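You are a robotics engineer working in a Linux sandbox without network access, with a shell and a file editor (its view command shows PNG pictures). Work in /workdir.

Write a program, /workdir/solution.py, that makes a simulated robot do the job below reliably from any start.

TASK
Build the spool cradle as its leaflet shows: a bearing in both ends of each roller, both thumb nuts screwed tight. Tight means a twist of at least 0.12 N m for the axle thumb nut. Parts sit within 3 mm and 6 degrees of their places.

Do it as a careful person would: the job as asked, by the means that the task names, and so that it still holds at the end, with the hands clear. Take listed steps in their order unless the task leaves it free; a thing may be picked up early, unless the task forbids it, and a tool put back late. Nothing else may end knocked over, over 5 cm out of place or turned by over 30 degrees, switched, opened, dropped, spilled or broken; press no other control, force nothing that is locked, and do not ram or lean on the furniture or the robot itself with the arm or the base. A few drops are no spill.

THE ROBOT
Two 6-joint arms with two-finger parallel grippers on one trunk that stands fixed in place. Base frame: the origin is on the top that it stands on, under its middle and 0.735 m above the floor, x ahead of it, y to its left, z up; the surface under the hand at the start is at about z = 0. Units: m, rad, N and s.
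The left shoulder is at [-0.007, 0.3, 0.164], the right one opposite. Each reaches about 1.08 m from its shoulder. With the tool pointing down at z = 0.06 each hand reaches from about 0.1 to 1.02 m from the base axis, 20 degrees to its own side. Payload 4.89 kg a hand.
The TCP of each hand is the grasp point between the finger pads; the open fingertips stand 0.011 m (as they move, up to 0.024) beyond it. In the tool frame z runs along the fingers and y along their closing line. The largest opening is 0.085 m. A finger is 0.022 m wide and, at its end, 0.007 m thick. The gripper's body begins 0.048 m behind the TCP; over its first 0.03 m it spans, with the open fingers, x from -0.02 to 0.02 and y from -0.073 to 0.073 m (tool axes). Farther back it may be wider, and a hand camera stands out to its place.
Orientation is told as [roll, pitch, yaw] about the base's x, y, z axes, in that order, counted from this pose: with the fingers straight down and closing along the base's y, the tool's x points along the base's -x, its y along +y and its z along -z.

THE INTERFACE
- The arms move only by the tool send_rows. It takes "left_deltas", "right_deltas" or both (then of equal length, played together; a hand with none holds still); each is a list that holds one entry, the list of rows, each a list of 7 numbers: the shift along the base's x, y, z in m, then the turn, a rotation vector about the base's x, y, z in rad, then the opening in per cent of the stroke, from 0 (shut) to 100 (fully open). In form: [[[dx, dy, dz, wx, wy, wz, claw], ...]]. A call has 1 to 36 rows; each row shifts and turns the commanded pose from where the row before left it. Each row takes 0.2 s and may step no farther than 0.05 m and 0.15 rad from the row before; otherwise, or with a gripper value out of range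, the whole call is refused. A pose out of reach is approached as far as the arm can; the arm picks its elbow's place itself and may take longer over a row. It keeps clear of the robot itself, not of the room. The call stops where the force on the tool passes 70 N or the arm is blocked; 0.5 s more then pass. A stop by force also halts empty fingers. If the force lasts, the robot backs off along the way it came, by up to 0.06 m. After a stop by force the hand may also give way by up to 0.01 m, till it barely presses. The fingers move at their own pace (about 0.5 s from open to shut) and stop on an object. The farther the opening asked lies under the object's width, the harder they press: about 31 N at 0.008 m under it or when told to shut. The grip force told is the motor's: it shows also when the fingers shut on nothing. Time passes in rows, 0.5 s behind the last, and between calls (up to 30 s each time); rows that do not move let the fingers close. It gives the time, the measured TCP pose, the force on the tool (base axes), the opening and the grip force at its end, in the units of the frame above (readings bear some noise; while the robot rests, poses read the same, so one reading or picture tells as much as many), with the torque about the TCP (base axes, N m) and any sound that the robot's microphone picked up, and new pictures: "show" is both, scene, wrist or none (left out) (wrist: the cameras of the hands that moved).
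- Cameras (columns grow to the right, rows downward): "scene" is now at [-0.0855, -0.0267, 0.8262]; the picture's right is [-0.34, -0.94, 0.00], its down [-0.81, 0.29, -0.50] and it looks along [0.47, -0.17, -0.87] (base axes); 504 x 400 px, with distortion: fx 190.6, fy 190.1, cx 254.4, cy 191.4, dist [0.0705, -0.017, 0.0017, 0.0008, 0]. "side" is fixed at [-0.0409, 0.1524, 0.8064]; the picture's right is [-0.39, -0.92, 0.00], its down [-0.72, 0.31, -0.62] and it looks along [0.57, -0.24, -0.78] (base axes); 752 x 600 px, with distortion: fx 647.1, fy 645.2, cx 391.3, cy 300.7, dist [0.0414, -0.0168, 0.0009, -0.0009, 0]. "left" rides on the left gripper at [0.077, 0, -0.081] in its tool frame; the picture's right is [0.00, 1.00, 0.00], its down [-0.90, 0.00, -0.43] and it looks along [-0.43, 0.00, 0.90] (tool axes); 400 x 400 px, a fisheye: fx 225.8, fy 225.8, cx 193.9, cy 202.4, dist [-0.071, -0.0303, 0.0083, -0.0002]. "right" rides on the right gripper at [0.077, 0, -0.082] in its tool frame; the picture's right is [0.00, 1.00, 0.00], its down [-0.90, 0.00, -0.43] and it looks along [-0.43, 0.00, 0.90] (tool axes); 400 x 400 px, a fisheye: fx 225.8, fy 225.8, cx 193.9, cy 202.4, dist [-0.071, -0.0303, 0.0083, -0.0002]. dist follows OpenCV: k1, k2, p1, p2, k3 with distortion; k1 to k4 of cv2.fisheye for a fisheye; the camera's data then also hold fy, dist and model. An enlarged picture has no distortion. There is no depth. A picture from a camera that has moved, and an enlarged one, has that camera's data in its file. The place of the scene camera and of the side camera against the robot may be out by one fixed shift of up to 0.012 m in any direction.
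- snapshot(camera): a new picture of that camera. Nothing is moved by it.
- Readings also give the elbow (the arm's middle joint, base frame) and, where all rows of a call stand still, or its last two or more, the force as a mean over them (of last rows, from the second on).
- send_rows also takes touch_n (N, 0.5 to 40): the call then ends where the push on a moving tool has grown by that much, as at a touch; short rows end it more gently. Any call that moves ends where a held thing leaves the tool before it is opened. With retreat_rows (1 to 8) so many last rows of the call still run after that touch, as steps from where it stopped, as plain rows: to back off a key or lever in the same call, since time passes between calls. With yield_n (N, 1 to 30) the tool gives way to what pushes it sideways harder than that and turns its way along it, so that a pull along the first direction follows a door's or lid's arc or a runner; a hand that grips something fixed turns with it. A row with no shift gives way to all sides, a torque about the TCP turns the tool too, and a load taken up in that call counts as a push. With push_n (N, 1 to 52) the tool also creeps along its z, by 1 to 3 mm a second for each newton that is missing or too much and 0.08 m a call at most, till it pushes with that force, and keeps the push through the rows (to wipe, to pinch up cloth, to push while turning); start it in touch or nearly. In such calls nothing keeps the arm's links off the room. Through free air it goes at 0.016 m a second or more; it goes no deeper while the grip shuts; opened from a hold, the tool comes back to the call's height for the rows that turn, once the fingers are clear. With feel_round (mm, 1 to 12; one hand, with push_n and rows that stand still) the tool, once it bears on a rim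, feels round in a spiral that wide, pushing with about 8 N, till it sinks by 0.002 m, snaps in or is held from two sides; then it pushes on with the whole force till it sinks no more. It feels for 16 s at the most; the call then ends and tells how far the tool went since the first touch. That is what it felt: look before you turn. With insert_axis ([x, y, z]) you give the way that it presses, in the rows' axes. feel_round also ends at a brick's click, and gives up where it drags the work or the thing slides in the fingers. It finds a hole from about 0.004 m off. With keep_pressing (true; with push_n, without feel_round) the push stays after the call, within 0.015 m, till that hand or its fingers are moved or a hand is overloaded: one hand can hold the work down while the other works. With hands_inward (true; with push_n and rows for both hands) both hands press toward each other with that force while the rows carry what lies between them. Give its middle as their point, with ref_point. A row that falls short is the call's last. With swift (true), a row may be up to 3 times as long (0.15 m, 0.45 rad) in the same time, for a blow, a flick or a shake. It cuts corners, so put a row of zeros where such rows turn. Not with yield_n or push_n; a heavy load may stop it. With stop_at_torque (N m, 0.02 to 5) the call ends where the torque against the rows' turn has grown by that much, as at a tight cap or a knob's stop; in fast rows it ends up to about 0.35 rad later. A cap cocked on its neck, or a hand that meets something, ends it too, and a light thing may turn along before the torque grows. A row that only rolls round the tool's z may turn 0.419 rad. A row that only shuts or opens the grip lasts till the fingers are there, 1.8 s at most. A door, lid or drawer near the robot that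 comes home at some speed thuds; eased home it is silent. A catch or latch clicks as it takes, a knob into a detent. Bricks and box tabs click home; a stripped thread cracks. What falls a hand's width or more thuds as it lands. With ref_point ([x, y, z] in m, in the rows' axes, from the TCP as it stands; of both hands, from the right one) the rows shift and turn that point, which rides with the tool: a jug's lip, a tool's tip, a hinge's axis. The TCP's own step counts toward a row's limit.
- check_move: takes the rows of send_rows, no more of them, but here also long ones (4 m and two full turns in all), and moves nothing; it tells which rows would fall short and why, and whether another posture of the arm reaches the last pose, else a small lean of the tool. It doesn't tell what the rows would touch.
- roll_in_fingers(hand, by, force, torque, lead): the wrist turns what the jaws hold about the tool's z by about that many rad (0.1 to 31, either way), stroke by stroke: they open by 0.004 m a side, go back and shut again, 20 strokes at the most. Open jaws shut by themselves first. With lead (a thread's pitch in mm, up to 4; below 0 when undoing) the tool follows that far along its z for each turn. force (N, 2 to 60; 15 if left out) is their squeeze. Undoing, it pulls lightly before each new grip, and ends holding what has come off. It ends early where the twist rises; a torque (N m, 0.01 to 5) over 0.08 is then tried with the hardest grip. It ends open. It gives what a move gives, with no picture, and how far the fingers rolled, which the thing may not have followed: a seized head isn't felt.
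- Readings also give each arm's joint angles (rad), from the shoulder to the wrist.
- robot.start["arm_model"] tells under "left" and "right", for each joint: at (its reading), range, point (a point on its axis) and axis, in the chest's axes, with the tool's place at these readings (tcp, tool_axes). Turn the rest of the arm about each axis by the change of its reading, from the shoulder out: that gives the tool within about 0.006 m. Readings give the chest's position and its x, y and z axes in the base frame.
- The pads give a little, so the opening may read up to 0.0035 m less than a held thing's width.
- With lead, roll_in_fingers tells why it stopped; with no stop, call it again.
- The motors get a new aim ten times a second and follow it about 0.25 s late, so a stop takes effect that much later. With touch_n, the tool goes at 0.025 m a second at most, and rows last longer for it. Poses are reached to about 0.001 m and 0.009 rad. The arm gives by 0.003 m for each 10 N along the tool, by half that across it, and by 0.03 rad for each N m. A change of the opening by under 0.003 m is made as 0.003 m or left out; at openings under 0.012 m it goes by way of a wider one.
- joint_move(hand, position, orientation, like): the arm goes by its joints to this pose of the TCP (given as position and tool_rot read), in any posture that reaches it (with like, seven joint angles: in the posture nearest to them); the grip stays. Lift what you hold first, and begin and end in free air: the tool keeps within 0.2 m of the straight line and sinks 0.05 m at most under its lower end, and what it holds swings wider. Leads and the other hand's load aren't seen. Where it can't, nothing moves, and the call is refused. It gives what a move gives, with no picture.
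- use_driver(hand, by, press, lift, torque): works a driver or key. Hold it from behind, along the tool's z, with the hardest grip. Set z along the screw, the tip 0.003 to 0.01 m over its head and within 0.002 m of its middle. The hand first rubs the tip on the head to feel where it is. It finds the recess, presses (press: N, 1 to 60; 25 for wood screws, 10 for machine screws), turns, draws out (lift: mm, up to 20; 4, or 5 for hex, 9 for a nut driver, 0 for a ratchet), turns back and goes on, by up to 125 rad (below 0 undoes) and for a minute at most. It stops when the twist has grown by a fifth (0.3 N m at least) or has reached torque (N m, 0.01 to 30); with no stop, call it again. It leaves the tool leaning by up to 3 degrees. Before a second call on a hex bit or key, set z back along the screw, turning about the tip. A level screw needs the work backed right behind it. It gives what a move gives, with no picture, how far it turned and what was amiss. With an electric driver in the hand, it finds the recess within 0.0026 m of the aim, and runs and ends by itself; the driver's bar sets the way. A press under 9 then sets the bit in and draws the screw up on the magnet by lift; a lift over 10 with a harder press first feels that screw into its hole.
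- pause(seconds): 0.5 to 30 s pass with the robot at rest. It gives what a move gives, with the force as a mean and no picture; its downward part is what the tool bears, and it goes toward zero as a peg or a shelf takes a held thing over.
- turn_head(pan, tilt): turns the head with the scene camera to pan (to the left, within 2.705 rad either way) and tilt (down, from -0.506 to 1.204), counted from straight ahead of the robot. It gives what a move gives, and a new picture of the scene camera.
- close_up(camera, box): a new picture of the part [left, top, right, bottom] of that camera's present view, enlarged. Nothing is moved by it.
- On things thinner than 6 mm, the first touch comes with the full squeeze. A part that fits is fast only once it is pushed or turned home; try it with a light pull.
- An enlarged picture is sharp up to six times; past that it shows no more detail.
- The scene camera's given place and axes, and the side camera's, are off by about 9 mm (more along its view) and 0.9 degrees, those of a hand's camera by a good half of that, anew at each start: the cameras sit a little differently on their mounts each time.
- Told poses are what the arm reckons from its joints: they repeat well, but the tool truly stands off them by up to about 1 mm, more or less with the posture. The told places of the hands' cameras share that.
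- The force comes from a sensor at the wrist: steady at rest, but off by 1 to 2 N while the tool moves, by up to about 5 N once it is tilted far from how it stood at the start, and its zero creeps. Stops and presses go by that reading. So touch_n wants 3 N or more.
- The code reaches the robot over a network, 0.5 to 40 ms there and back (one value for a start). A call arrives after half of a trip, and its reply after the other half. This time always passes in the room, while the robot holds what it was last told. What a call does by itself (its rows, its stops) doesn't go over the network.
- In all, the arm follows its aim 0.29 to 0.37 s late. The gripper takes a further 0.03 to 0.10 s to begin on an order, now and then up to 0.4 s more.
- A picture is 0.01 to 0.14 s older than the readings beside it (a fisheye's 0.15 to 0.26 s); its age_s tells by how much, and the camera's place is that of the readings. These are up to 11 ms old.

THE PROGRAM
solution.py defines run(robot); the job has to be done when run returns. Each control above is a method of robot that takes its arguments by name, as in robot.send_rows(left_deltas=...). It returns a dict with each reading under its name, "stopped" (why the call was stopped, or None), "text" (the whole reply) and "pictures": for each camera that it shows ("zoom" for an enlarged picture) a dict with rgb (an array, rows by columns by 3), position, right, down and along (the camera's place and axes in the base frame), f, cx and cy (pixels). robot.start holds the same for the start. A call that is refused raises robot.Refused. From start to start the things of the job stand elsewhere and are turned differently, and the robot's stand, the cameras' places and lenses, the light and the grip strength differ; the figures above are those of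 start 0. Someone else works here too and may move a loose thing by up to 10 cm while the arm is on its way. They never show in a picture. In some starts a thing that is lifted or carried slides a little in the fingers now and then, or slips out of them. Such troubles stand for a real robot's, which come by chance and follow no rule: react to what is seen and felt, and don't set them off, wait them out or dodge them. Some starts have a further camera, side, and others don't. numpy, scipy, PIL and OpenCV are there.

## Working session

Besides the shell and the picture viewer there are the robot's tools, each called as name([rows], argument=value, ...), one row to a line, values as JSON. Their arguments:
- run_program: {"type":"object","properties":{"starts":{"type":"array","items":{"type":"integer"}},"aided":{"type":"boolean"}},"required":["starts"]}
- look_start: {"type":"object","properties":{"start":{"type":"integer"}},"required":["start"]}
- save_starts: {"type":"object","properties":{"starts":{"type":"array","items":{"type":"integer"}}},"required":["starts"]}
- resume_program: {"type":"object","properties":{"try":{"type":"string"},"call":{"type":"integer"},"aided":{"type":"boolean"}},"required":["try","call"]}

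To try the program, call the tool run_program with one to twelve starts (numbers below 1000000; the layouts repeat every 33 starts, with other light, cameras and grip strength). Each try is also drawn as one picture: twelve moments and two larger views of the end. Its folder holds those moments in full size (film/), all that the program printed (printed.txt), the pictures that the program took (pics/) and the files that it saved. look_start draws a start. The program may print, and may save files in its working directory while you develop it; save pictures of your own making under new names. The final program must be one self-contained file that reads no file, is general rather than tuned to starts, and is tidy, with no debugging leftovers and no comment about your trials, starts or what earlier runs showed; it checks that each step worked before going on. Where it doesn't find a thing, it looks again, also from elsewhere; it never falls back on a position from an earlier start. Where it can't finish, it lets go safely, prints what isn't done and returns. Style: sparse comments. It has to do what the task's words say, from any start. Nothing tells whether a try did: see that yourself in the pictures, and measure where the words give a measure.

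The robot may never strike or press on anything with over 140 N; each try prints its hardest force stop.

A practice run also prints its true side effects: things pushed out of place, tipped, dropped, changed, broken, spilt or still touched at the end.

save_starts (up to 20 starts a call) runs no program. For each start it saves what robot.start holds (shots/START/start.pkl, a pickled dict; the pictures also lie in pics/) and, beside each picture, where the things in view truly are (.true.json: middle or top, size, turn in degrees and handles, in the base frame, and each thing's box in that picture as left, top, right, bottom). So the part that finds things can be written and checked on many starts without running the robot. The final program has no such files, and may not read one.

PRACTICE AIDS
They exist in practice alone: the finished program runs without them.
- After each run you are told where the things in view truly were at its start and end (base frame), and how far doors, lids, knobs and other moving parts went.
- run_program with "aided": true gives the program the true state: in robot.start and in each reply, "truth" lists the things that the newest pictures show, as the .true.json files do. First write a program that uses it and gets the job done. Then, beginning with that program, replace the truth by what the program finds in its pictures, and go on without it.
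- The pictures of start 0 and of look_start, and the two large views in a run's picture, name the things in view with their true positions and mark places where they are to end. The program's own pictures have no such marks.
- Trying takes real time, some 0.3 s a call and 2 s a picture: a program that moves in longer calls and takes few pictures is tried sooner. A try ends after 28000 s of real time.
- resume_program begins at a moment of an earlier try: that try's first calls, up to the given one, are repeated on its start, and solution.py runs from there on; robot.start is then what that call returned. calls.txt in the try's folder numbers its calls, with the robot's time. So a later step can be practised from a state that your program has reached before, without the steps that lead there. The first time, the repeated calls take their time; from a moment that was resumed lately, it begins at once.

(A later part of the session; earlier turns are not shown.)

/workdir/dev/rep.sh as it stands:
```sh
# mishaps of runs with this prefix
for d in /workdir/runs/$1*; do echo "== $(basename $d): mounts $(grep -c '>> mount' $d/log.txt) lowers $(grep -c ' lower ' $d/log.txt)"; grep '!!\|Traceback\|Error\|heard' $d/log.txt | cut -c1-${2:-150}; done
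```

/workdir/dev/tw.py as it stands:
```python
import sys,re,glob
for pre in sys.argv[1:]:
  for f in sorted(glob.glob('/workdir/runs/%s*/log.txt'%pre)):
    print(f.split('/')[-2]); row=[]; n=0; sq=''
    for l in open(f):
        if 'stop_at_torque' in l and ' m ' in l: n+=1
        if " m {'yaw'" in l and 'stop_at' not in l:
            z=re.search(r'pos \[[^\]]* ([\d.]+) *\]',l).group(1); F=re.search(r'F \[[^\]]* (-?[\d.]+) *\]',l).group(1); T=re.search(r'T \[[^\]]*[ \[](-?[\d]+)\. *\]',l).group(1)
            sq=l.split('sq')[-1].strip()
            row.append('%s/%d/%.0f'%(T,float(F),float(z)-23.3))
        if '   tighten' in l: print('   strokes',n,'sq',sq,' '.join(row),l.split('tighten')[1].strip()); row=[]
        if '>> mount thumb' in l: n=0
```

run_program(starts=[1,33,35,36,37,38,39,40,41,42,43,44], aided=true)

```text
start 1: the program ran to its end; ended at 930 s after 481 calls; force stops 0; side effects: none; picture: runs/031_start1/film.png
truly, at the start (base frame, m): cradle frame middle [0.456, -0.16, 0.055], turned -135.0 degrees; sealed roller bearing middle [0.656, 0.012, 0.015], turned 168.0 degrees; sealed roller bearing middle [0.615, 0.021, 0.015], turned 168.0 degrees; sealed roller bearing middle [0.647, -0.029, 0.015], turned 168.0 degrees; sealed roller bearing middle [0.606, -0.02, 0.015], turned 168.0 degrees; flanged roller middle [0.333, -0.108, 0.036], turned -117.0 degrees; axle spacer middle [0.567, -0.17, 0.004], turned -30.0 degrees; brace bar middle [0.635, -0.083, 0.051], turned 168.0 degrees; flanged roller middle [0.312, -0.028, 0.036], turned 169.0 degrees; axle spacer middle [0.167, -0.181, 0.004], turned 98.0 degrees; brace bar middle [0.594, -0.075, 0.051], turned 168.0 degrees; cradle cheek middle [0.436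, -0.027, 0.004], turned -173.0 degrees; axle thumb nut middle [0.179, -0.058, 0.007], turned 76.0 degrees; axle thumb nut middle [0.253, -0.206, 0.007], turned 168.0 degrees; spool cradle leaflet middle [0.404, -0.403, 0.133], turned 164.0 degrees; bearing rack middle [0.625, -0.031, 0.011], turned 168.0 degrees
truly, at the end (base frame, m): cradle frame middle [0.46, -0.161, 0.055], turned -133.0 degrees; sealed roller bearing middle [0.497, -0.136, 0.08], turned 123.0 degrees; sealed roller bearing middle [0.437, -0.2, 0.08], turned 131.0 degrees; sealed roller bearing middle [0.497, -0.136, 0.015], turned 108.0 degrees; sealed roller bearing middle [0.437, -0.2, 0.015], turned 135.0 degrees; flanged roller middle [0.437, -0.2, 0.047], turned -105.0 degrees; axle spacer middle [0.497, -0.136, 0.087], turned -104.0 degrees; brace bar middle [0.459, -0.14, 0.054], turned 114.0 degrees; flanged roller middle [0.497, -0.136, 0.047], turned -112.0 degrees; axle spacer middle [0.438, -0.2, 0.087], turned 177.0 degrees; brace bar middle [0.439, -0.162, 0.054], turned 82.0 degrees; cradle cheek middle [0.459, -0.161, 0.094], turned -133.0 degrees; axle thumb nut middle [0.437, -0.2, 0.107], turned 76.0 degrees; axle thumb nut middle [0.497, -0.136, 0.107], turned 174.0 degrees; bearing rack middle [0.625, -0.031, 0.011], turned 168.0 degrees; spool cradle leaflet middle [0.404, -0.403, 0.133], turned 164.0 degrees
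The spool cradle is built.

start 33: the program ran to its end; ended at 991 s after 513 calls; force stops 0; side effects: none; picture: runs/031_start33/film.png
truly, at the start (base frame, m): cradle frame middle [0.33, -0.197, 0.055], turned 162.0 degrees; sealed roller bearing middle [0.678, -0.029, 0.015], turned 169.0 degrees; sealed roller bearing middle [0.637, -0.021, 0.015], turned 169.0 degrees; sealed roller bearing middle [0.67, -0.07, 0.015], turned 169.0 degrees; sealed roller bearing middle [0.629, -0.062, 0.015], turned 169.0 degrees; flanged roller middle [0.272, -0.082, 0.036], turned -114.0 degrees; axle spacer middle [0.483, -0.078, 0.004], turned 151.0 degrees; brace bar middle [0.659, -0.125, 0.051], turned 169.0 degrees; flanged roller middle [0.544, -0.19, 0.036], turned 123.0 degrees; axle spacer middle [0.187, -0.104, 0.004], turned 37.0 degrees; brace bar middle [0.618, -0.117, 0.051], turned 169.0 degrees; cradle cheek middle [0.339, 0.022, 0.004], turned -13.0 degrees; axle thumb nut middle [0.517, 0.023, 0.007], turned -107.0 degrees; axle thumb nut middle [0.255, -0.28, 0.007], turned 3.0 degrees; spool cradle leaflet middle [0.546, -0.414, 0.133], turned -170.0 degrees; bearing rack middle [0.648, -0.073, 0.011], turned 169.0 degrees
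truly, at the end (base frame, m): cradle frame middle [0.334, -0.2, 0.055], turned 160.0 degrees; sealed roller bearing middle [0.372, -0.225, 0.08], turned 162.0 degrees; sealed roller bearing middle [0.289, -0.194, 0.08], turned 90.0 degrees; sealed roller bearing middle [0.372, -0.225, 0.015], turned 166.0 degrees; sealed roller bearing middle [0.289, -0.194, 0.015], turned 94.0 degrees; flanged roller middle [0.372, -0.225, 0.047], turned -85.0 degrees; axle spacer middle [0.289, -0.195, 0.087], turned 11.0 degrees; brace bar middle [0.353, -0.192, 0.054], turned -121.0 degrees; flanged roller middle [0.289, -0.194, 0.047], turned 59.0 degrees; axle spacer middle [0.372, -0.225, 0.087], turned 44.0 degrees; brace bar middle [0.325, -0.181, 0.054], turned 14.0 degrees; cradle cheek middle [0.334, -0.2, 0.095], turned 160.0 degrees; axle thumb nut middle [0.289, -0.194, 0.107], turned -108.0 degrees; axle thumb nut middle [0.372, -0.225, 0.107], turned -120.0 degrees; spool cradle leaflet middle [0.546, -0.414, 0.133], turned -170.0 degrees; bearing rack middle [0.648, -0.073, 0.011], turned 169.0 degrees
The spool cradle is built.

start 35: the simulator could not run this start; take another

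start 36: the program ran to its end; ended at 298 s after 203 calls; force stops 0; side effects: none; picture: runs/031_start36/film.png
truly, at the start (base frame, m): cradle frame middle [0.48, -0.164, 0.055], turned -20.0 degrees; sealed roller bearing middle [0.678, 0.017, 0.015], turned 164.0 degrees; sealed roller bearing middle [0.637, 0.029, 0.015], turned 164.0 degrees; sealed roller bearing middle [0.666, -0.023, 0.015], turned 164.0 degrees; sealed roller bearing middle [0.625, -0.012, 0.015], turned 164.0 degrees; flanged roller middle [0.274, 0.006, 0.036], turned 23.0 degrees; axle spacer middle [0.271, -0.099, 0.004], turned 144.0 degrees; brace bar middle [0.65, -0.077, 0.051], turned 164.0 degrees; flanged roller middle [0.291, -0.2, 0.036], turned -150.0 degrees; axle spacer middle [0.349, -0.114, 0.004], turned 60.0 degrees; brace bar middle [0.61, -0.065, 0.051], turned 164.0 degrees; cradle cheek middle [0.482, 0.008, 0.004], turned 1.0 degrees; axle thumb nut middle [0.415, -0.074, 0.007], turned 85.0 degrees; axle thumb nut middle [0.159, 0.006, 0.007], turned 30.0 degrees; spool cradle leaflet middle [0.498, -0.403, 0.133], turned 172.0 degrees; bearing rack middle [0.644, -0.024, 0.011], turned 164.0 degrees
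truly, at the end (base frame, m): cradle frame middle [0.48, -0.165, 0.055], turned -20.0 degrees; sealed roller bearing middle [0.678, 0.017, 0.015], turned 164.0 degrees; sealed roller bearing middle [0.637, 0.029, 0.015], turned 164.0 degrees; sealed roller bearing middle [0.666, -0.023, 0.015], turned 164.0 degrees; sealed roller bearing middle [0.625, -0.012, 0.015], turned 164.0 degrees; flanged roller middle [0.274, 0.006, 0.036], turned 23.0 degrees; axle spacer middle [0.271, -0.099, 0.004], turned 144.0 degrees; brace bar middle [0.489, -0.184, 0.054], turned 14.0 degrees; flanged roller middle [0.291, -0.2, 0.036], turned -150.0 degrees; axle spacer middle [0.349, -0.114, 0.004], turned 60.0 degrees; brace bar middle [0.396, -0.033, 0.006], turned -81.0 degrees; cradle cheek middle [0.482, 0.008, 0.004], turned 1.0 degrees; axle thumb nut middle [0.414, -0.085, 0.007], turned 84.0 degrees; axle thumb nut middle [0.159, 0.006, 0.007], turned 30.0 degrees; bearing rack middle [0.643, -0.024, 0.011], turned 164.0 degrees; bed probe middle [0.826, -0.005, 0.01], turned -180.0 degrees
Stopped: the brace bar is not between the fingers
Not fitted: brace bar, bearing, bearing, roller, roller, bearing, bearing, spacer, spacer, cheek, thumb nut, thumb nut

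start 37: the program ran to its end; ended at 1027 s after 499 calls; force stops 0; side effects: none; picture: runs/031_start37/film.png
truly, at the start (base frame, m): cradle frame middle [0.553, -0.172, 0.055], turned -16.0 degrees; sealed roller bearing middle [0.663, 0.024, 0.015], turned -162.0 degrees; sealed roller bearing middle [0.623, 0.011, 0.015], turned -162.0 degrees; sealed roller bearing middle [0.675, -0.016, 0.015], turned -162.0 degrees; sealed roller bearing middle [0.635, -0.029, 0.015], turned -162.0 degrees; flanged roller middle [0.357, -0.182, 0.036], turned 32.0 degrees; axle spacer middle [0.455, -0.158, 0.004], turned 56.0 degrees; brace bar middle [0.692, -0.069, 0.051], turned -162.0 degrees; flanged roller middle [0.247, 0.029, 0.036], turned 4.0 degrees; axle spacer middle [0.461, -0.045, 0.004], turned -91.0 degrees; brace bar middle [0.652, -0.082, 0.051], turned -162.0 degrees; cradle cheek middle [0.528, -0.025, 0.004], turned 94.0 degrees; axle thumb nut middle [0.353, 0.053, 0.007], turned 125.0 degrees; axle thumb nut middle [0.22, -0.218, 0.007], turned -177.0 degrees; spool cradle leaflet middle [0.517, -0.356, 0.133], turned -174.0 degrees; bearing rack middle [0.658, -0.029, 0.011], turned -162.0 degrees
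truly, at the end (base frame, m): cradle frame middle [0.555, -0.18, 0.055], turned -16.0 degrees; sealed roller bearing middle [0.516, -0.158, 0.08], turned -156.0 degrees; sealed roller bearing middle [0.601, -0.182, 0.08], turned -178.0 degrees; sealed roller bearing middle [0.516, -0.158, 0.015], turned -162.0 degrees; sealed roller bearing middle [0.6, -0.183, 0.015], turned 179.0 degrees; flanged roller middle [0.516, -0.158, 0.047], turned 63.0 degrees; axle spacer middle [0.516, -0.157, 0.087], turned 117.0 degrees; brace bar middle [0.537, -0.19, 0.054], turned -96.0 degrees; flanged roller middle [0.6, -0.183, 0.047], turned -48.0 degrees; axle spacer middle [0.6, -0.182, 0.087], turned -69.0 degrees; brace bar middle [0.566, -0.198, 0.054], turned 173.0 degrees; cradle cheek middle [0.556, -0.18, 0.095], turned -16.0 degrees; axle thumb nut middle [0.6, -0.182, 0.107], turned 122.0 degrees; axle thumb nut middle [0.516, -0.158, 0.107], turned -135.0 degrees; spool cradle leaflet middle [0.517, -0.356, 0.133], turned -174.0 degrees; bearing rack middle [0.658, -0.029, 0.011], turned -163.0 degrees
The spool cradle is built.

start 38: the program ran to its end; ended at 975 s after 496 calls; force stops 0; side effects: none; picture: runs/031_start38/film.png
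truly, at the start (base frame, m): cradle frame middle [0.326, -0.176, 0.055], turned 170.0 degrees; sealed roller bearing middle [0.646, 0.008, 0.015], turned 152.0 degrees; sealed roller bearing middle [0.609, 0.028, 0.015], turned 152.0 degrees; sealed roller bearing middle [0.627, -0.029, 0.015], turned 152.0 degrees; sealed roller bearing middle [0.59, -0.009, 0.015], turned 152.0 degrees; flanged roller middle [0.511, -0.191, 0.036], turned 161.0 degrees; axle spacer middle [0.265, 0.054, 0.004], turned 109.0 degrees; brace bar middle [0.601, -0.078, 0.051], turned 152.0 degrees; flanged roller middle [0.251, -0.094, 0.036], turned 35.0 degrees; axle spacer middle [0.166, 0.035, 0.004], turned -111.0 degrees; brace bar middle [0.563, -0.059, 0.051], turned 152.0 degrees; cradle cheek middle [0.42, -0.005, 0.004], turned 21.0 degrees; axle thumb nut middle [0.247, -0.005, 0.007], turned 15.0 degrees; axle thumb nut middle [0.176, -0.1, 0.007], turned -13.0 degrees; spool cradle leaflet middle [0.427, -0.42, 0.133], turned 164.0 degrees; bearing rack middle [0.605, -0.025, 0.011], turned 152.0 degrees
truly, at the end (base frame, m): cradle frame middle [0.328, -0.176, 0.055], turned 167.0 degrees; sealed roller bearing middle [0.368, -0.196, 0.08], turned 150.0 degrees; sealed roller bearing middle [0.283, -0.176, 0.079], turned 99.0 degrees; sealed roller bearing middle [0.368, -0.196, 0.015], turned 159.0 degrees; sealed roller bearing middle [0.283, -0.176, 0.015], turned 106.0 degrees; flanged roller middle [0.368, -0.196, 0.047], turned 180.0 degrees; axle spacer middle [0.282, -0.176, 0.087], turned 72.0 degrees; brace bar middle [0.346, -0.165, 0.054], turned -137.0 degrees; flanged roller middle [0.283, -0.176, 0.047], turned -31.0 degrees; axle spacer middle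 [0.368, -0.196, 0.087], turned -25.0 degrees; brace bar middle [0.317, -0.158, 0.054], turned 23.0 degrees; cradle cheek middle [0.328, -0.176, 0.094], turned 167.0 degrees; axle thumb nut middle [0.283, -0.176, 0.107], turned 9.0 degrees; axle thumb nut middle [0.368, -0.196, 0.107], turned -20.0 degrees; spool cradle leaflet middle [0.427, -0.42, 0.133], turned 164.0 degrees; bearing rack middle [0.605, -0.025, 0.011], turned 152.0 degrees
The spool cradle is built.

start 39: the program ran to its end; ended at 994 s after 500 calls; force stops 0; side effects: none; picture: runs/031_start39/film.png
truly, at the start (base frame, m): cradle frame middle [0.449, -0.193, 0.055], turned -101.0 degrees; sealed roller bearing middle [0.634, -0.094, 0.015], turned -167.0 degrees; sealed roller bearing middle [0.593, -0.103, 0.015], turned -167.0 degrees; sealed roller bearing middle [0.643, -0.135, 0.015], turned -167.0 degrees; sealed roller bearing middle [0.602, -0.144, 0.015], turned -167.0 degrees; flanged roller middle [0.233, -0.193, 0.036], turned -120.0 degrees; axle spacer middle [0.531, -0.217, 0.004], turned 3.0 degrees; brace bar middle [0.656, -0.189, 0.051], turned -167.0 degrees; flanged roller middle [0.172, -0.04, 0.036], turned -86.0 degrees; axle spacer middle [0.357, -0.085, 0.004], turned 80.0 degrees; brace bar middle [0.615, -0.199, 0.051], turned -167.0 degrees; cradle cheek middle [0.454, -0.04, 0.004], turned -140.0 degrees; axle thumb nut middle [0.253, 0.01, 0.007], turned 109.0 degrees; axle thumb nut middle [0.439, 0.071, 0.007], turned -126.0 degrees; spool cradle leaflet middle [0.545, -0.411, 0.133], turned -179.0 degrees; bearing rack middle [0.624, -0.146, 0.011], turned -167.0 degrees
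truly, at the end (base frame, m): cradle frame middle [0.468, -0.183, 0.055], turned -102.0 degrees; sealed roller bearing middle [0.487, -0.142, 0.08], turned 172.0 degrees; sealed roller bearing middle [0.469, -0.228, 0.079], turned -140.0 degrees; sealed roller bearing middle [0.487, -0.142, 0.015], turned 170.0 degrees; sealed roller bearing middle [0.469, -0.228, 0.015], turned -137.0 degrees; flanged roller middle [0.469, -0.228, 0.047], turned -92.0 degrees; axle spacer middle [0.487, -0.142, 0.087], turned 90.0 degrees; brace bar middle [0.456, -0.165, 0.054], turned -178.0 degrees; flanged roller middle [0.487, -0.142, 0.047], turned -57.0 degrees; axle spacer middle [0.469, -0.228, 0.087], turned 103.0 degrees; brace bar middle [0.45, -0.194, 0.054], turned -89.0 degrees; cradle cheek middle [0.468, -0.183, 0.094], turned -102.0 degrees; axle thumb nut middle [0.469, -0.228, 0.107], turned 102.0 degrees; axle thumb nut middle [0.487, -0.142, 0.107], turned -127.0 degrees; bearing rack middle [0.624, -0.146, 0.011], turned -167.0 degrees; spool cradle leaflet middle [0.545, -0.411, 0.133], turned -179.0 degrees
The spool cradle is built.

start 40: the program ran to its end; ended at 1155 s after 592 calls; force stops 0; side effects: none; picture: runs/031_start40/film.png
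truly, at the start (base frame, m): cradle frame middle [0.421, -0.166, 0.055], turned 46.0 degrees; sealed roller bearing middle [0.655, 0.014, 0.015], turned -176.0 degrees; sealed roller bearing middle [0.613, 0.012, 0.015], turned -176.0 degrees; sealed roller bearing middle [0.658, -0.027, 0.015], turned -176.0 degrees; sealed roller bearing middle [0.616, -0.03, 0.015], turned -176.0 degrees; flanged roller middle [0.177, -0.176, 0.036], turned 151.0 degrees; axle spacer middle [0.274, -0.028, 0.004], turned -130.0 degrees; brace bar middle [0.662, -0.083, 0.051], turned -176.0 degrees; flanged roller middle [0.496, -0.054, 0.036], turned -115.0 degrees; axle spacer middle [0.341, 0.001, 0.004], turned 114.0 degrees; brace bar middle [0.62, -0.086, 0.051], turned -176.0 degrees; cradle cheek middle [0.504, 0.021, 0.004], turned -3.0 degrees; axle thumb nut middle [0.241, -0.164, 0.007], turned -163.0 degrees; axle thumb nut middle [0.345, -0.044, 0.007], turned -28.0 degrees; spool cradle leaflet middle [0.392, -0.406, 0.133], turned 163.0 degrees; bearing rack middle [0.637, -0.036, 0.011], turned -176.0 degrees
truly, at the end (base frame, m): cradle frame middle [0.417, -0.159, 0.055], turned 44.0 degrees; sealed roller bearing middle [0.378, -0.182, 0.079], turned 137.0 degrees; sealed roller bearing middle [0.442, -0.121, 0.079], turned -136.0 degrees; sealed roller bearing middle [0.378, -0.183, 0.015], turned 93.0 degrees; sealed roller bearing middle [0.441, -0.121, 0.015], turned -114.0 degrees; flanged roller middle [0.441, -0.121, 0.047], turned 157.0 degrees; axle spacer middle [0.441, -0.121, 0.087], turned -128.0 degrees; brace bar middle [0.416, -0.18, 0.054], turned -149.0 degrees; flanged roller middle [0.378, -0.183, 0.047], turned 168.0 degrees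; axle spacer middle [0.378, -0.182, 0.087], turned 42.0 degrees; brace bar middle [0.438, -0.159, 0.054], turned -121.0 degrees; cradle cheek middle [0.417, -0.159, 0.095], turned 44.0 degrees; axle thumb nut middle [0.378, -0.182, 0.107], turned -168.0 degrees; axle thumb nut middle [0.441, -0.121, 0.107], turned -29.0 degrees; spool cradle leaflet middle [0.392, -0.406, 0.133], turned 163.0 degrees; bearing rack middle [0.637, -0.036, 0.011], turned -176.0 degrees
The spool cradle is built.

start 41: the program ran to its end; ended at 993 s after 478 calls; force stops 0; side effects: none; picture: runs/031_start41/film.png
truly, at the start (base frame, m): cradle frame middle [0.499, -0.093, 0.055], turned 105.0 degrees; sealed roller bearing middle [0.7, -0.062, 0.015], turned 147.0 degrees; sealed roller bearing middle [0.665, -0.039, 0.015], turned 147.0 degrees; sealed roller bearing middle [0.677, -0.097, 0.015], turned 147.0 degrees; sealed roller bearing middle [0.642, -0.074, 0.015], turned 147.0 degrees; flanged roller middle [0.241, -0.126, 0.036], turned -41.0 degrees; axle spacer middle [0.56, 0.055, 0.004], turned 169.0 degrees; brace bar middle [0.647, -0.144, 0.051], turned 147.0 degrees; flanged roller middle [0.207, 0.002, 0.036], turned -98.0 degrees; axle spacer middle [0.483, 0.073, 0.004], turned 143.0 degrees; brace bar middle [0.612, -0.121, 0.051], turned 147.0 degrees; cradle cheek middle [0.37, -0.033, 0.004], turned -104.0 degrees; axle thumb nut middle [0.232, -0.201, 0.007], turned -105.0 degrees; axle thumb nut middle [0.342, 0.106, 0.007], turned -172.0 degrees; spool cradle leaflet middle [0.535, -0.357, 0.133], turned -168.0 degrees; bearing rack middle [0.656, -0.091, 0.011], turned 147.0 degrees
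truly, at the end (base frame, m): cradle frame middle [0.499, -0.096, 0.055], turned 104.0 degrees; sealed roller bearing middle [0.499, -0.142, 0.08], turned 146.0 degrees; sealed roller bearing middle [0.479, -0.056, 0.08], turned 151.0 degrees; sealed roller bearing middle [0.499, -0.142, 0.015], turned 161.0 degrees; sealed roller bearing middle [0.479, -0.056, 0.015], turned 155.0 degrees; flanged roller middle [0.478, -0.056, 0.047], turned -6.0 degrees; axle spacer middle [0.478, -0.056, 0.087], turned -164.0 degrees; brace bar middle [0.517, -0.107, 0.054], turned 159.0 degrees; flanged roller middle [0.499, -0.142, 0.047], turned -102.0 degrees; axle spacer middle [0.499, -0.141, 0.087], turned 157.0 degrees; brace bar middle [0.51, -0.078, 0.054], turned 133.0 degrees; cradle cheek middle [0.499, -0.096, 0.095], turned 104.0 degrees; axle thumb nut middle [0.479, -0.056, 0.107], turned -111.0 degrees; axle thumb nut middle [0.499, -0.141, 0.107], turned -169.0 degrees; spool cradle leaflet middle [0.535, -0.357, 0.133], turned -168.0 degrees; bearing rack middle [0.656, -0.091, 0.011], turned 147.0 degrees
The spool cradle is built.

start 42: the program ran to its end; ended at 1011 s after 501 calls; force stops 0; side effects: none; picture: runs/031_start42/film.png
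truly, at the start (base frame, m): cradle frame middle [0.4, -0.108, 0.055], turned 1.0 degrees; sealed roller bearing middle [0.604, -0.02, 0.015], turned -159.0 degrees; sealed roller bearing middle [0.564, -0.035, 0.015], turned -159.0 degrees; sealed roller bearing middle [0.619, -0.059, 0.015], turned -159.0 degrees; sealed roller bearing middle [0.58, -0.074, 0.015], turned -159.0 degrees; flanged roller middle [0.316, -0.237, 0.036], turned 76.0 degrees; axle spacer middle [0.473, -0.031, 0.004], turned -78.0 degrees; brace bar middle [0.639, -0.111, 0.051], turned -159.0 degrees; flanged roller middle [0.188, -0.23, 0.036], turned -79.0 degrees; axle spacer middle [0.168, 0.04, 0.004], turned 3.0 degrees; brace bar middle [0.6, -0.126, 0.051], turned -159.0 degrees; cradle cheek middle [0.359, 0.004, 0.004], turned -178.0 degrees; axle thumb nut middle [0.492, -0.213, 0.007], turned 44.0 degrees; axle thumb nut middle [0.251, -0.066, 0.007], turned -126.0 degrees; spool cradle leaflet middle [0.501, -0.397, 0.133], turned 178.0 degrees; bearing rack middle [0.602, -0.073, 0.011], turned -159.0 degrees
truly, at the end (base frame, m): cradle frame middle [0.4, -0.101, 0.055], turned -8.0 degrees; sealed roller bearing middle [0.358, -0.085, 0.079], turned -137.0 degrees; sealed roller bearing middle [0.445, -0.098, 0.08], turned -163.0 degrees; sealed roller bearing middle [0.358, -0.085, 0.015], turned -139.0 degrees; sealed roller bearing middle [0.445, -0.098, 0.015], turned 155.0 degrees; flanged roller middle [0.446, -0.098, 0.047], turned 25.0 degrees; axle spacer middle [0.358, -0.085, 0.087], turned -176.0 degrees; brace bar middle [0.383, -0.114, 0.054], turned -76.0 degrees; flanged roller middle [0.358, -0.085, 0.047], turned -79.0 degrees; axle spacer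 middle [0.446, -0.097, 0.087], turned 61.0 degrees; brace bar middle [0.413, -0.118, 0.054], turned -163.0 degrees; cradle cheek middle [0.4, -0.102, 0.095], turned -8.0 degrees; axle thumb nut middle [0.358, -0.085, 0.107], turned 57.0 degrees; axle thumb nut middle [0.445, -0.097, 0.107], turned -122.0 degrees; bearing rack middle [0.602, -0.073, 0.011], turned -159.0 degrees; spool cradle leaflet middle [0.501, -0.397, 0.133], turned 178.0 degrees
The spool cradle is built.

start 43: the program ran to its end; ended at 1028 s after 509 calls; force stops 0; side effects: none; picture: runs/031_start43/film.png
truly, at the start (base frame, m): cradle frame middle [0.379, -0.089, 0.055], turned 0.0 degrees; sealed roller bearing middle [0.629, -0.074, 0.015], turned -166.0 degrees; sealed roller bearing middle [0.588, -0.085, 0.015], turned -166.0 degrees; sealed roller bearing middle [0.639, -0.115, 0.015], turned -166.0 degrees; sealed roller bearing middle [0.599, -0.125, 0.015], turned -166.0 degrees; flanged roller middle [0.418, -0.187, 0.036], turned 93.0 degrees; axle spacer middle [0.598, -0.007, 0.004], turned 141.0 degrees; brace bar middle [0.653, -0.169, 0.051], turned -166.0 degrees; flanged roller middle [0.184, -0.068, 0.036], turned 27.0 degrees; axle spacer middle [0.254, -0.036, 0.004], turned 34.0 degrees; brace bar middle [0.612, -0.18, 0.051], turned -166.0 degrees; cradle cheek middle [0.407, -0.006, 0.004], turned -178.0 degrees; axle thumb nut middle [0.301, -0.156, 0.007], turned -158.0 degrees; axle thumb nut middle [0.307, 0.05, 0.007], turned -92.0 degrees; spool cradle leaflet middle [0.458, -0.419, 0.133], turned -176.0 degrees; bearing rack middle [0.621, -0.127, 0.011], turned -166.0 degrees
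truly, at the end (base frame, m): cradle frame middle [0.381, -0.087, 0.055], turned 2.0 degrees; sealed roller bearing middle [0.336, -0.079, 0.079], turned -128.0 degrees; sealed roller bearing middle [0.424, -0.076, 0.08], turned -157.0 degrees; sealed roller bearing middle [0.336, -0.079, 0.014], turned -129.0 degrees; sealed roller bearing middle [0.425, -0.076, 0.015], turned -155.0 degrees; flanged roller middle [0.425, -0.076, 0.047], turned 51.0 degrees; axle spacer middle [0.336, -0.079, 0.087], turned 169.0 degrees; brace bar middle [0.366, -0.103, 0.054], turned -74.0 degrees; flanged roller middle [0.336, -0.079, 0.047], turned 71.0 degrees; axle spacer middle [0.425, -0.075, 0.087], turned 8.0 degrees; brace bar middle [0.396, -0.102, 0.054], turned -157.0 degrees; cradle cheek middle [0.381, -0.088, 0.095], turned 2.0 degrees; axle thumb nut middle [0.424, -0.076, 0.107], turned -155.0 degrees; axle thumb nut middle [0.336, -0.079, 0.107], turned -84.0 degrees; bearing rack middle [0.621, -0.127, 0.011], turned -166.0 degrees; green grease pot middle [0.055, 0.085, 0.03], turned 90.0 degrees
The spool cradle is built.

start 44: the program ran to its end; ended at 522 s after 331 calls; force stops 0; side effects: none; picture: runs/031_start44/film.png
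truly, at the start (base frame, m): cradle frame middle [0.386, -0.152, 0.055], turned 54.0 degrees; sealed roller bearing middle [0.688, -0.136, 0.015], turned 164.0 degrees; sealed roller bearing middle [0.648, -0.124, 0.015], turned 164.0 degrees; sealed roller bearing middle [0.677, -0.176, 0.015], turned 164.0 degrees; sealed roller bearing middle [0.636, -0.165, 0.015], turned 164.0 degrees; flanged roller middle [0.266, 0.05, 0.036], turned -143.0 degrees; axle spacer middle [0.265, -0.038, 0.004], turned 92.0 degrees; brace bar middle [0.661, -0.23, 0.051], turned 164.0 degrees; flanged roller middle [0.238, -0.168, 0.036], turned -113.0 degrees; axle spacer middle [0.246, -0.112, 0.004], turned 46.0 degrees; brace bar middle [0.621, -0.218, 0.051], turned 164.0 degrees; cradle cheek middle [0.385, 0.045, 0.004], turned 11.0 degrees; axle thumb nut middle [0.518, -0.154, 0.007], turned -97.0 degrees; axle thumb nut middle [0.161, -0.04, 0.007], turned -51.0 degrees; bearing rack middle [0.654, -0.177, 0.011], turned 164.0 degrees; square fan middle [0.85, -0.245, 0.005], turned 175.0 degrees
truly, at the end (base frame, m): cradle frame middle [0.388, -0.152, 0.055], turned 53.0 degrees; sealed roller bearing middle [0.688, -0.136, 0.015], turned 164.0 degrees; sealed roller bearing middle [0.648, -0.124, 0.015], turned 164.0 degrees; sealed roller bearing middle [0.354, -0.182, 0.015], turned 153.0 degrees; sealed roller bearing middle [0.406, -0.111, 0.015], turned 139.0 degrees; flanged roller middle [0.406, -0.111, 0.047], turned -146.0 degrees; axle spacer middle [0.265, -0.038, 0.004], turned 92.0 degrees; brace bar middle [0.391, -0.173, 0.054], turned 135.0 degrees; flanged roller middle [0.222, -0.164, 0.019], turned -94.0 degrees; axle spacer middle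 [0.246, -0.112, 0.004], turned 46.0 degrees; brace bar middle [0.409, -0.149, 0.054], turned 81.0 degrees; cradle cheek middle [0.385, 0.045, 0.004], turned 11.0 degrees; axle thumb nut middle [0.518, -0.154, 0.007], turned -97.0 degrees; axle thumb nut middle [0.161, -0.04, 0.007], turned -51.0 degrees; spool cradle leaflet middle [0.372, -0.415, 0.133], turned -171.0 degrees; green grease pot middle [0.055, 0.085, 0.03], turned 90.0 degrees
Stopped: no roller is to be seen
Not fitted: roller, bearing, bearing, spacer, spacer, cheek, thumb nut, thumb nut
```

```bash
cd /workdir && sh dev/rep.sh 031 230; python3 dev/tw.py 031 | cut -c1-200
```

```text
== 031_start1: mounts 14 lowers 29
[166] !! the roller did not go into its place pos [ 496.2 -138.4   86.5] aim [ 496.3 -138.1   86.8] F [-0.3 -0.1  0.6] open 36.4 
== 031_start33: mounts 14 lowers 34
[241]      @ send_rows {} ['heard: thud', 'stopped in row 4 (left hand): the held thing left the tool; the commanded pose is now the measured one'] [0.3848, -0.164, 0.1541] [-0.1, 0.5, -0.7] [-0.07, 0.01, -0.01] 0.0011
[241] !! the hand did not get through (stopped in row 4 (left hand): the held thing left the tool; the commanded pose is now the measured one) pos [ 384.8 -164.   154.1] aim [ 384.8 -164.   154.1] F [-0.1  0.5 -0.7] open 1.1 stopp
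== 031_start36: mounts 8 lowers 13
[63] !! the brace bar does not go in pos [ 489.6 -185.   103.7] aim [ 489.6 -184.8  103.7] F [ 0.6 -0.6  0.7] open 11.6 stopped in row
[68]      @ send_rows {} ['heard: thud', 'stopped in row 5 (left hand): the held thing left the tool; the commanded pose is now the measured one'] [0.4107, -0.0496, 0.2502] [0.8, -0.4, 0.0] [0.08, 0.11, 0.01] 0.0
[68] !! the hand did not get through (stopped in row 5 (left hand): the held thing left the tool; the commanded pose is now the measured one) pos [410.7 -49.6 250.2] aim [410.7 -49.6 250.2] F [ 0.8 -0.4  0. ] open 0.0 stopped in r
[101] !! no brace bar is to be seen pos [604.4 -67.5 151.3] aim [604.6 -67.1 151.7] F [0.3 0.  0.4] open 24.5 
[122] !! the brace bar is not between the fingers pos [610.4 -62.8  86.1] aim [610.3 -62.9  85.2] F [ 0.4 -0.8  0.4] open 24.5 
[143] !! the brace bar is not between the fingers pos [609.8 -62.8  85.7] aim [610.  -63.   85.8] F [ 0.9 -0.4  0.5] open 24.5 
[161] !! no brace bar is to be seen pos [604.4 -67.2 151.4] aim [604.6 -67.1 151.7] F [ 0.8 -1.   0.2] open 24.5 
[179] !! no brace bar is to be seen pos [604.9 -64.9 151.3] aim [604.6 -65.1 151.7] F [ 1.1 -0.6 -0.3] open 24.5 
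[200] !! the brace bar is not between the fingers pos [609.6 -63.4  86.2] aim [609.8 -63.4  85.2] F [0.5 0.1 0.2] open 24.5 
== 031_start37: mounts 13 lowers 28
[151] !! the hand did not get through (stopped in row 1 (left hand): the held thing left the tool; the commanded pose is now the measured one) pos [ 511.9 -144.8   47.4] aim [ 511.9 -144.8   47.4] F [-1.   0.4 -0.2] open 13.7 stop
== 031_start38: mounts 14 lowers 29
[295] !! the thumb nut is not between the fingers pos [247.3  -5.6  26.4] aim [247.  -5.  27.] F [-0.6  0.4  0.5] open 41.2 
== 031_start39: mounts 14 lowers 28
[136] !! the bearing did not go home pos [ 472.1 -148.9   92.3] aim [ 472.1 -148.9   92.3] F [ 1.6 -0.2 -2.2] open 13.3 stopped in row
== 031_start40: mounts 15 lowers 45
[63] !! the brace bar does not go in pos [ 442.7 -167.   118.8] aim [ 442.6 -166.9  118.8] F [ 0.3 -0.3  0.8] open 11.5 stopped in row
[101] !! the brace bar does not go in pos [ 441.4 -165.1  101.1] aim [ 441.4 -165.2  101.1] F [ 0.  -0.1  0.7] open 11.5 stopped in row
[106] !! the brace bar met something on its way down pos [220.2  39.5  93. ] aim [220.   39.9  93. ] F [ 0.1 -0.7  1. ] open 11.5 stopped in row
== 031_start41: mounts 13 lowers 28
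== 031_start42: mounts 14 lowers 29
[160] !! the roller is not between the fingers pos [ 188.2 -229.4   80.1] aim [ 188.3 -230.    80.6] F [-0.4  0.1  0.9] open 49.6 
== 031_start43: mounts 14 lowers 31
[147] !! the roller is not between the fingers pos [ 418.4 -187.4   80.2] aim [ 417.6 -187.2   80.5] F [-0.1 -0.2  0.1] open 50.2 
== 031_start44: mounts 14 lowers 15
[64] !! the brace bar did not go into its place pos [ 388.6 -173.2   98.3] aim [ 388.6 -173.    98.3] F [ 0.  -0.4  0.9] open 11.7 stopped in row
[85] !! the brace bar did not go into its place pos [ 389.4 -173.6   98.1] aim [ 388.5 -173.2   98.1] F [-0.7 -0.4  0.8] open 11.7 stopped in row
[208] !! the hand did not get through (stopped in row 4 (left hand): the held thing left the tool; the commanded pose is now the measured one) pos [ 238.1 -167.9  209.6] aim [ 238.1 -167.9  209.6] F [-0.3 -0.4 -0.3] open 26.5 stop
[244] !! no roller is to be seen pos [ 243.2 -163.9  150.4] aim [ 243.  -164.   150.3] F [-0.3  0.2 -0.5] open 50.4 
[260] !! no roller is to be seen pos [ 242.7 -164.2  149.9] aim [ 243.  -164.   150.3] F [-0.2 -1.  -0.7] open 50.4 
[276] !! no roller is to be seen pos [ 244.3 -165.1  150.6] aim [ 244.  -165.   150.3] F [-0.3 -0.6 -0.4] open 50.4 
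[294] !! no roller is to be seen pos [ 240.6 -162.5  149.6] aim [ 241.  -163.   150.3] F [-0.6 -0.6 -0.5] open 50.4 
[312] !! no roller is to be seen pos [ 243.2 -166.2  150.5] aim [ 243.  -166.   150.3] F [-0.7 -0.4 -0.8] open 50.4 
[328] !! no roller is to be seen pos [ 244.3 -164.7  150.6] aim [ 244.  -165.   150.3] F [-0.2 -0.6 -0.9] open 50.4 
031_start1
   strokes 9 sq 33.4 150/20/104 160/21/104 190/21/104 180/21/104 210/18/104 290/19/104 -0.0037 0.1005 -> 0.2304
   strokes 9 sq 34.3 180/22/104 210/22/104 200/20/104 220/20/104 290/21/104 0.0013 0.1005 -> 0.2354
031_start33
   strokes 9 sq 35.7 110/23/105 120/22/105 140/22/105 170/20/105 180/20/105 170/20/105 190/20/105 260/21/104 -0.0125 0.1005 -> 0.2192
   strokes 9 sq 35.5 70/19/104 100/19/104 150/18/104 150/19/104 170/19/104 150/19/104 200/19/104 190/19/104 250/17/103 -0.0175 0.1005 -> 0.2308
031_start36
031_start37
   strokes 9 sq 38.4 160/19/104 190/19/104 140/18/104 220/18/104 230/18/104 190/18/104 270/18/104 0.0188 0.1005 -> 0.2112
   strokes 9 sq 38.7 40/19/103 -70/16/102 130/14/101 170/15/101 190/15/101 200/15/101 190/13/101 250/13/101 230/13/101 0.0212 0.1005 -> 0.2021
031_start38
   strokes 9 sq 42.9 140/22/105 150/20/104 160/21/104 190/21/104 190/20/104 210/21/104 230/21/104 270/20/104 0.0025 0.1005 -> 0.2342
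   strokes 9 sq 42.8 130/22/105 160/22/105 160/22/105 190/22/105 190/22/105 220/22/105 210/22/105 330/20/105 0.0000 0.1005 -> 0.2533
031_start39
   strokes 9 sq 30.3 190/21/104 180/20/104 180/20/104 210/18/104 260/18/104 290/18/104 0.0150 0.1005 -> 0.2383
   strokes 9 sq 30.5 160/22/104 180/20/104 200/20/104 190/20/104 250/20/104 0.0012 0.1005 -> 0.2121
031_start40
   strokes 9 sq 37.5 110/21/103 120/20/103 150/17/103 120/18/102 50/14/101 50/14/101 140/14/100 0.0125 0.1005 -> 0.1175
   strokes 9 sq 37.6 160/21/104 180/21/104 170/20/103 210/18/103 10/15/101 140/14/101 120/13/100 0.0122 0.1005 -> 0.1744
   strokes 9 sq 37.9 220/22/105 220/20/104 320/21/104 0.0120 0.1005 -> 0.2413
   strokes 9 sq 38.0 170/20/104 220/20/104 230/20/103 230/20/103 220/20/103 300/17/103 0.0200 0.1005 -> 0.2300
031_start41
   strokes 9 sq 39.4 110/22/104 130/20/104 130/21/104 160/20/104 180/20/104 180/21/104 190/20/104 190/20/104 -0.0250 0.1005 -> 0.2117
   strokes 9 sq 39.8 60/21/104 140/20/104 130/20/104 150/20/104 170/19/104 200/20/104 170/20/103 170/20/103 240/20/103 -0.0150 0.1005 -> 0.2083
031_start42
   strokes 9 sq 39.2 90/24/105 120/24/104 140/23/104 160/24/104 170/24/104 150/22/104 160/21/103 140/19/103 200/20/103 0.0063 0.1005 -> 0.1604
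   strokes 9 sq 39.6 170/24/105 260/24/105 340/23/105 0.0044 0.1005 -> 0.2522
   strokes 9 sq 40.1 110/26/104 140/25/104 170/26/104 200/23/104 210/23/104 170/23/104 200/23/104 250/23/104 200/23/103 0.0013 0.1005 -> 0.2154
031_start43
   strokes 9 sq 31.1 220/20/104 240/21/104 240/21/104 260/21/103 0.0250 0.1005 -> 0.2217
   strokes 9 sq 30.8 -10/19/102 50/17/101 180/16/101 180/16/101 220/16/101 230/16/101 240/16/101 220/15/101 300/15/100 0.0338 0.1005 -> 0.2196
031_start44
```

```bash
cd /workdir && for s in 36 40 44; do echo == $s; awk '/>> mount/{c++} c==2||(c==3&&'$s'!=36)' runs/031_start$s/log.txt | grep -v "fit \|roomiest" | cut -c1-175 | head -26; done
```

```text
== 36
[81] >> mount brace bar [ 15. -15.   8.]
[85]    lower 0.0620 5 [  0.    0.  -23.7] -> 0.0619 pos [649.6 -78.6  85.6] aim [649.5 -78.1  85.7] F [ 0.5 -0.4  0.6] open 24.0 
[87]    settle [649.7 -78.3  62. ] -> None pos [649.6 -78.6  85.6] aim [649.7 -78.3  85.7] F [ 0.7 -0.3  0.5] open 24.0 
[91]    see_frame -3.1010 0.2087 -> None (frame [ 479.5 -165.1    0. ] lean[-0. -0.] yaw-20.5)
[95]    settle [ 488.3 -184.4   38. ] -3.1010 [-0. -0. -0.] [ -0.3   0.  -80.7] -> None pos [ 487.6 -184.5  118.7] aim [ 488.  -184.4  118.7] F [ 0.6 -0.5  0.2] open 11.6 
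[96]    lower 0.0040 8 [ -0.3   0.  -80.7] -> 0.0094 pos [ 487.6 -184.5   90.1] aim [ 488.  -184.4   90.1] F [ 0.6 -0.7  0.9] open 11.6 stopped in row
== 40
[77] >> mount brace bar [ 15. -15.   8.]
[79]    see_frame -1.8188 0.2089 -> None (frame [ 419.4 -164.2    0. ] lean[0. 0.] yaw46.4)
[82]    settle [ 440.6 -163.7   38. ] -1.8188 [-0. -0. -0.] [ -0.1  -0.  -80.9] -> None pos [ 440.4 -163.7  118.9] aim [ 440.6 -163.8  118.9] F [0.2 0.1 0.4] open 11.5 
[83]    lower 0.0040 8 [ -0.1  -0.  -80.9] -> 0.0206 pos [ 440.5 -164.2  101.5] aim [ 440.6 -163.8  101.5] F [ 0.3 -0.4  1.5] open 11.5 stopped in row
[86]    lower 0.0040 8 [ -0.1  -0.  -80.9] -> 0.0205 pos [ 442.3 -163.7  101.4] aim [ 442.2 -163.8  101.4] F [ 1.  -0.1  0.6] open 11.5 stopped in row
[89]    lower 0.0040 8 [ -0.1  -0.  -80.9] -> 0.0204 pos [ 439.1 -163.9  101.3] aim [ 439.  -163.8  101.3] F [ 0.1 -0.5  1.9] open 11.5 stopped in row
[92]    lower 0.0040 8 [ -0.1  -0.  -80.9] -> 0.0203 pos [ 441.5 -162.8  101.2] aim [ 441.4 -162.4  101.2] F [ 0.  -0.3  1.4] open 11.5 stopped in row
[95]    lower 0.0040 8 [ -0.1  -0.  -80.9] -> 0.0200 pos [ 439.7 -165.5  100.9] aim [ 439.8 -165.2  100.9] F [ 0.1 -0.5  0.8] open 11.5 stopped in row
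[98]    lower 0.0040 8 [ -0.1  -0.  -80.9] -> 0.0379 pos [ 439.6 -162.3  118.8] aim [ 439.8 -162.4  118.8] F [ 0.7 -1.5  0.8] open 11.5 stopped in row
[101]    lower 0.0040 8 [ -0.1  -0.  -80.9] -> 0.0202 pos [ 441.4 -165.1  101.1] aim [ 441.4 -165.2  101.1] F [ 0.  -0.1  0.7] open 11.5 stopped in row
[101] !! the brace bar does not go in pos [ 441.4 -165.1  101.1] aim [ 441.4 -165.2  101.1] F [ 0.  -0.1  0.7] open 11.5 stopped in row
[101] >> recover 2
[102] >> put_down
[106]    lower -0.0050 4 [ -0.1  -0.  -80.9] -> 0.0121 pos [220.2  39.5  93. ] aim [220.   39.9  93. ] F [ 0.1 -0.7  1. ] open 11.5 stopped in row
[106] !! the brace bar met something on its way down pos [220.2  39.5  93. ] aim [220.   39.9  93. ] F [ 0.1 -0.7  1. ] open 11.5 stopped in row
[106] >> recover 3
[107] >> put_down
[111]    lower -0.0050 4 [ -0.1  -0.  -80.9] -> 0.0118 pos [219.3  39.7  92.7] aim [220.   39.9  92.7] F [ 0.2 -0.8  1.2] open 11.5 stopped in row
[127]    TRUTH frame[ 421 -164   55]/0 bearing[655  14  15]/0 bearing[613  12  15]/0 bearing[658 -27  15]/0 bearing[616 -30  15]/0 roller[ 177 -176   36]/0 spacer[274 -28   4]
[127]    scan 11
[127]    survey [6] -> [6] (frame [ 420. -164.    0.] lean[0. 0.] yaw48.0)(rack [634. -36.   0.] lean[-0. -0.] yaw-177.0)brace bar[220.  40.] thumb nut[344. -43.] thumb nut[ 2
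[127] >> mount brace bar [ 15. -15.   8.]
[131]    lower 0.0570 5 [  0.    0.  -23.7] -> 0.0572 pos [218.7  42.4  80.9] aim [219.   41.9  80.5] F [ 0.3 -0.7  0.5] open 23.7 
[134]    settle [218.8  41.7  57. ] -> None pos [218.6  41.4  80.8] aim [218.8  41.7  80.7] F [ 0.1 -0.6  0.3] open 23.7 
[138]    see_frame -1.8167 0.2089 -> None (frame [ 420.4 -164.2    0. ] lean[0. 0.] yaw46.5)
[141]    settle [ 441.6 -163.7   38. ] -1.8167 [-0. -0. -0.] [ -0.4   0.  -80.9] -> None pos [ 441.2 -164.2  119. ] aim [ 441.5 -164.1  118.9] F [ 0.6 -0.3  0.8] open 11.5 
== 44
[48] >> mount brace bar [-15. -15.   8.]
[52]    lower 0.0620 5 [  0.    0.  -23.7] -> 0.0626 pos [ 660.8 -229.6   86.3] aim [ 661.  -230.    86.1] F [ 0.1 -0.4  0.8] open 24.4 
[55]    settle [ 660.9 -230.1   62. ] -> None pos [ 661.2 -230.5   85.4] aim [ 660.9 -230.1   85.7] F [-0.1 -0.4  0.1] open 24.4 
[60]    see_frame -2.4075 0.2085 -> None (frame [ 385.8 -151.6    0. ] lean[0. 0.] yaw53.7)
[63]    settle [ 389.  -172.6   38. ] -2.4075 [-0. -0. -0.] [ -0.6   0.  -80.5] -> None pos [ 388.3 -172.9  118.2] aim [ 388.6 -173.   118.5] F [-0.1  0.   0.5] open 11.7 
[64]    lower 0.0040 8 [ -0.6   0.  -80.5] -> 0.0178 pos [ 388.6 -173.2   98.3] aim [ 388.6 -173.    98.3] F [ 0.  -0.4  0.9] open 11.7 stopped in row
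[64] !! the brace bar did not go into its place pos [ 388.6 -173.2   98.3] aim [ 388.6 -173.    98.3] F [ 0.  -0.4  0.9] open 11.7 stopped in row
[64] >> recover 1
[78]    TRUTH frame[ 386 -152   55]/0 bearing[ 688 -136   15]/0 bearing[ 648 -124   15]/0 bearing[ 676 -176   15]/0 bearing[ 636 -165   15]/0 roller[266  50  36]/0 spacer[265 
[78]    scan 12
[78]    survey [6] -> [6] (frame [ 384. -150.    0.] lean[0. 0.] yaw54.0)(rack [ 650. -176.    0.] lean[0. 0.] yaw162.0)thumb nut[159. -39.] thumb nut[ 518. -154.] roller[ 237
[78] >> mount brace bar [-15. -15.   8.]
[80]    see_frame -2.1459 0.2085 -> None (frame [ 385.6 -151.7    0. ] lean[0. 0.] yaw53.7)
[84]    settle [ 388.8 -172.7   38. ] -2.1459 [-0. -0. -0.] [ -0.6   0.  -80.5] -> None pos [ 389.1 -173.   118.5] aim [ 388.5 -173.2  118.5] F [-0.4 -0.3  0.4] open 11.7 
[85]    lower 0.0040 8 [ -0.6   0.  -80.5] -> 0.0176 pos [ 389.4 -173.6   98.1] aim [ 388.5 -173.2   98.1] F [-0.7 -0.4  0.8] open 11.7 stopped in row
[85] !! the brace bar did not go into its place pos [ 389.4 -173.6   98.1] aim [ 388.5 -173.2   98.1] F [-0.7 -0.4  0.8] open 11.7 stopped in row
[85] >> recover 2
[86] >> put_down
[90]    lower -0.0050 4 [ -0.6   0.  -80.5] -> 0.0097 pos [540.  -40.4  90.2] aim [540.  -40.6  90.2] F [-0.2 -0.1  0.9] open 11.7 stopped in row
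[106]    TRUTH frame[ 386 -152   55]/0 bearing[ 688 -136   15]/0 bearing[ 648 -124   15]/0 bearing[ 676 -176   15]/0 bearing[ 636 -165   15]/0 roller[266  50  36]/0 spacer[265
[106]    scan 16
[106]    survey [6] -> [6] (frame [ 384. -152.    0.] lean[0. 0.] yaw54.0)(rack [ 650. -176.    0.] lean[0. 0.] yaw165.0)brace bar[540. -40.] thumb nut[160. -39.] thumb nut[ 5
```

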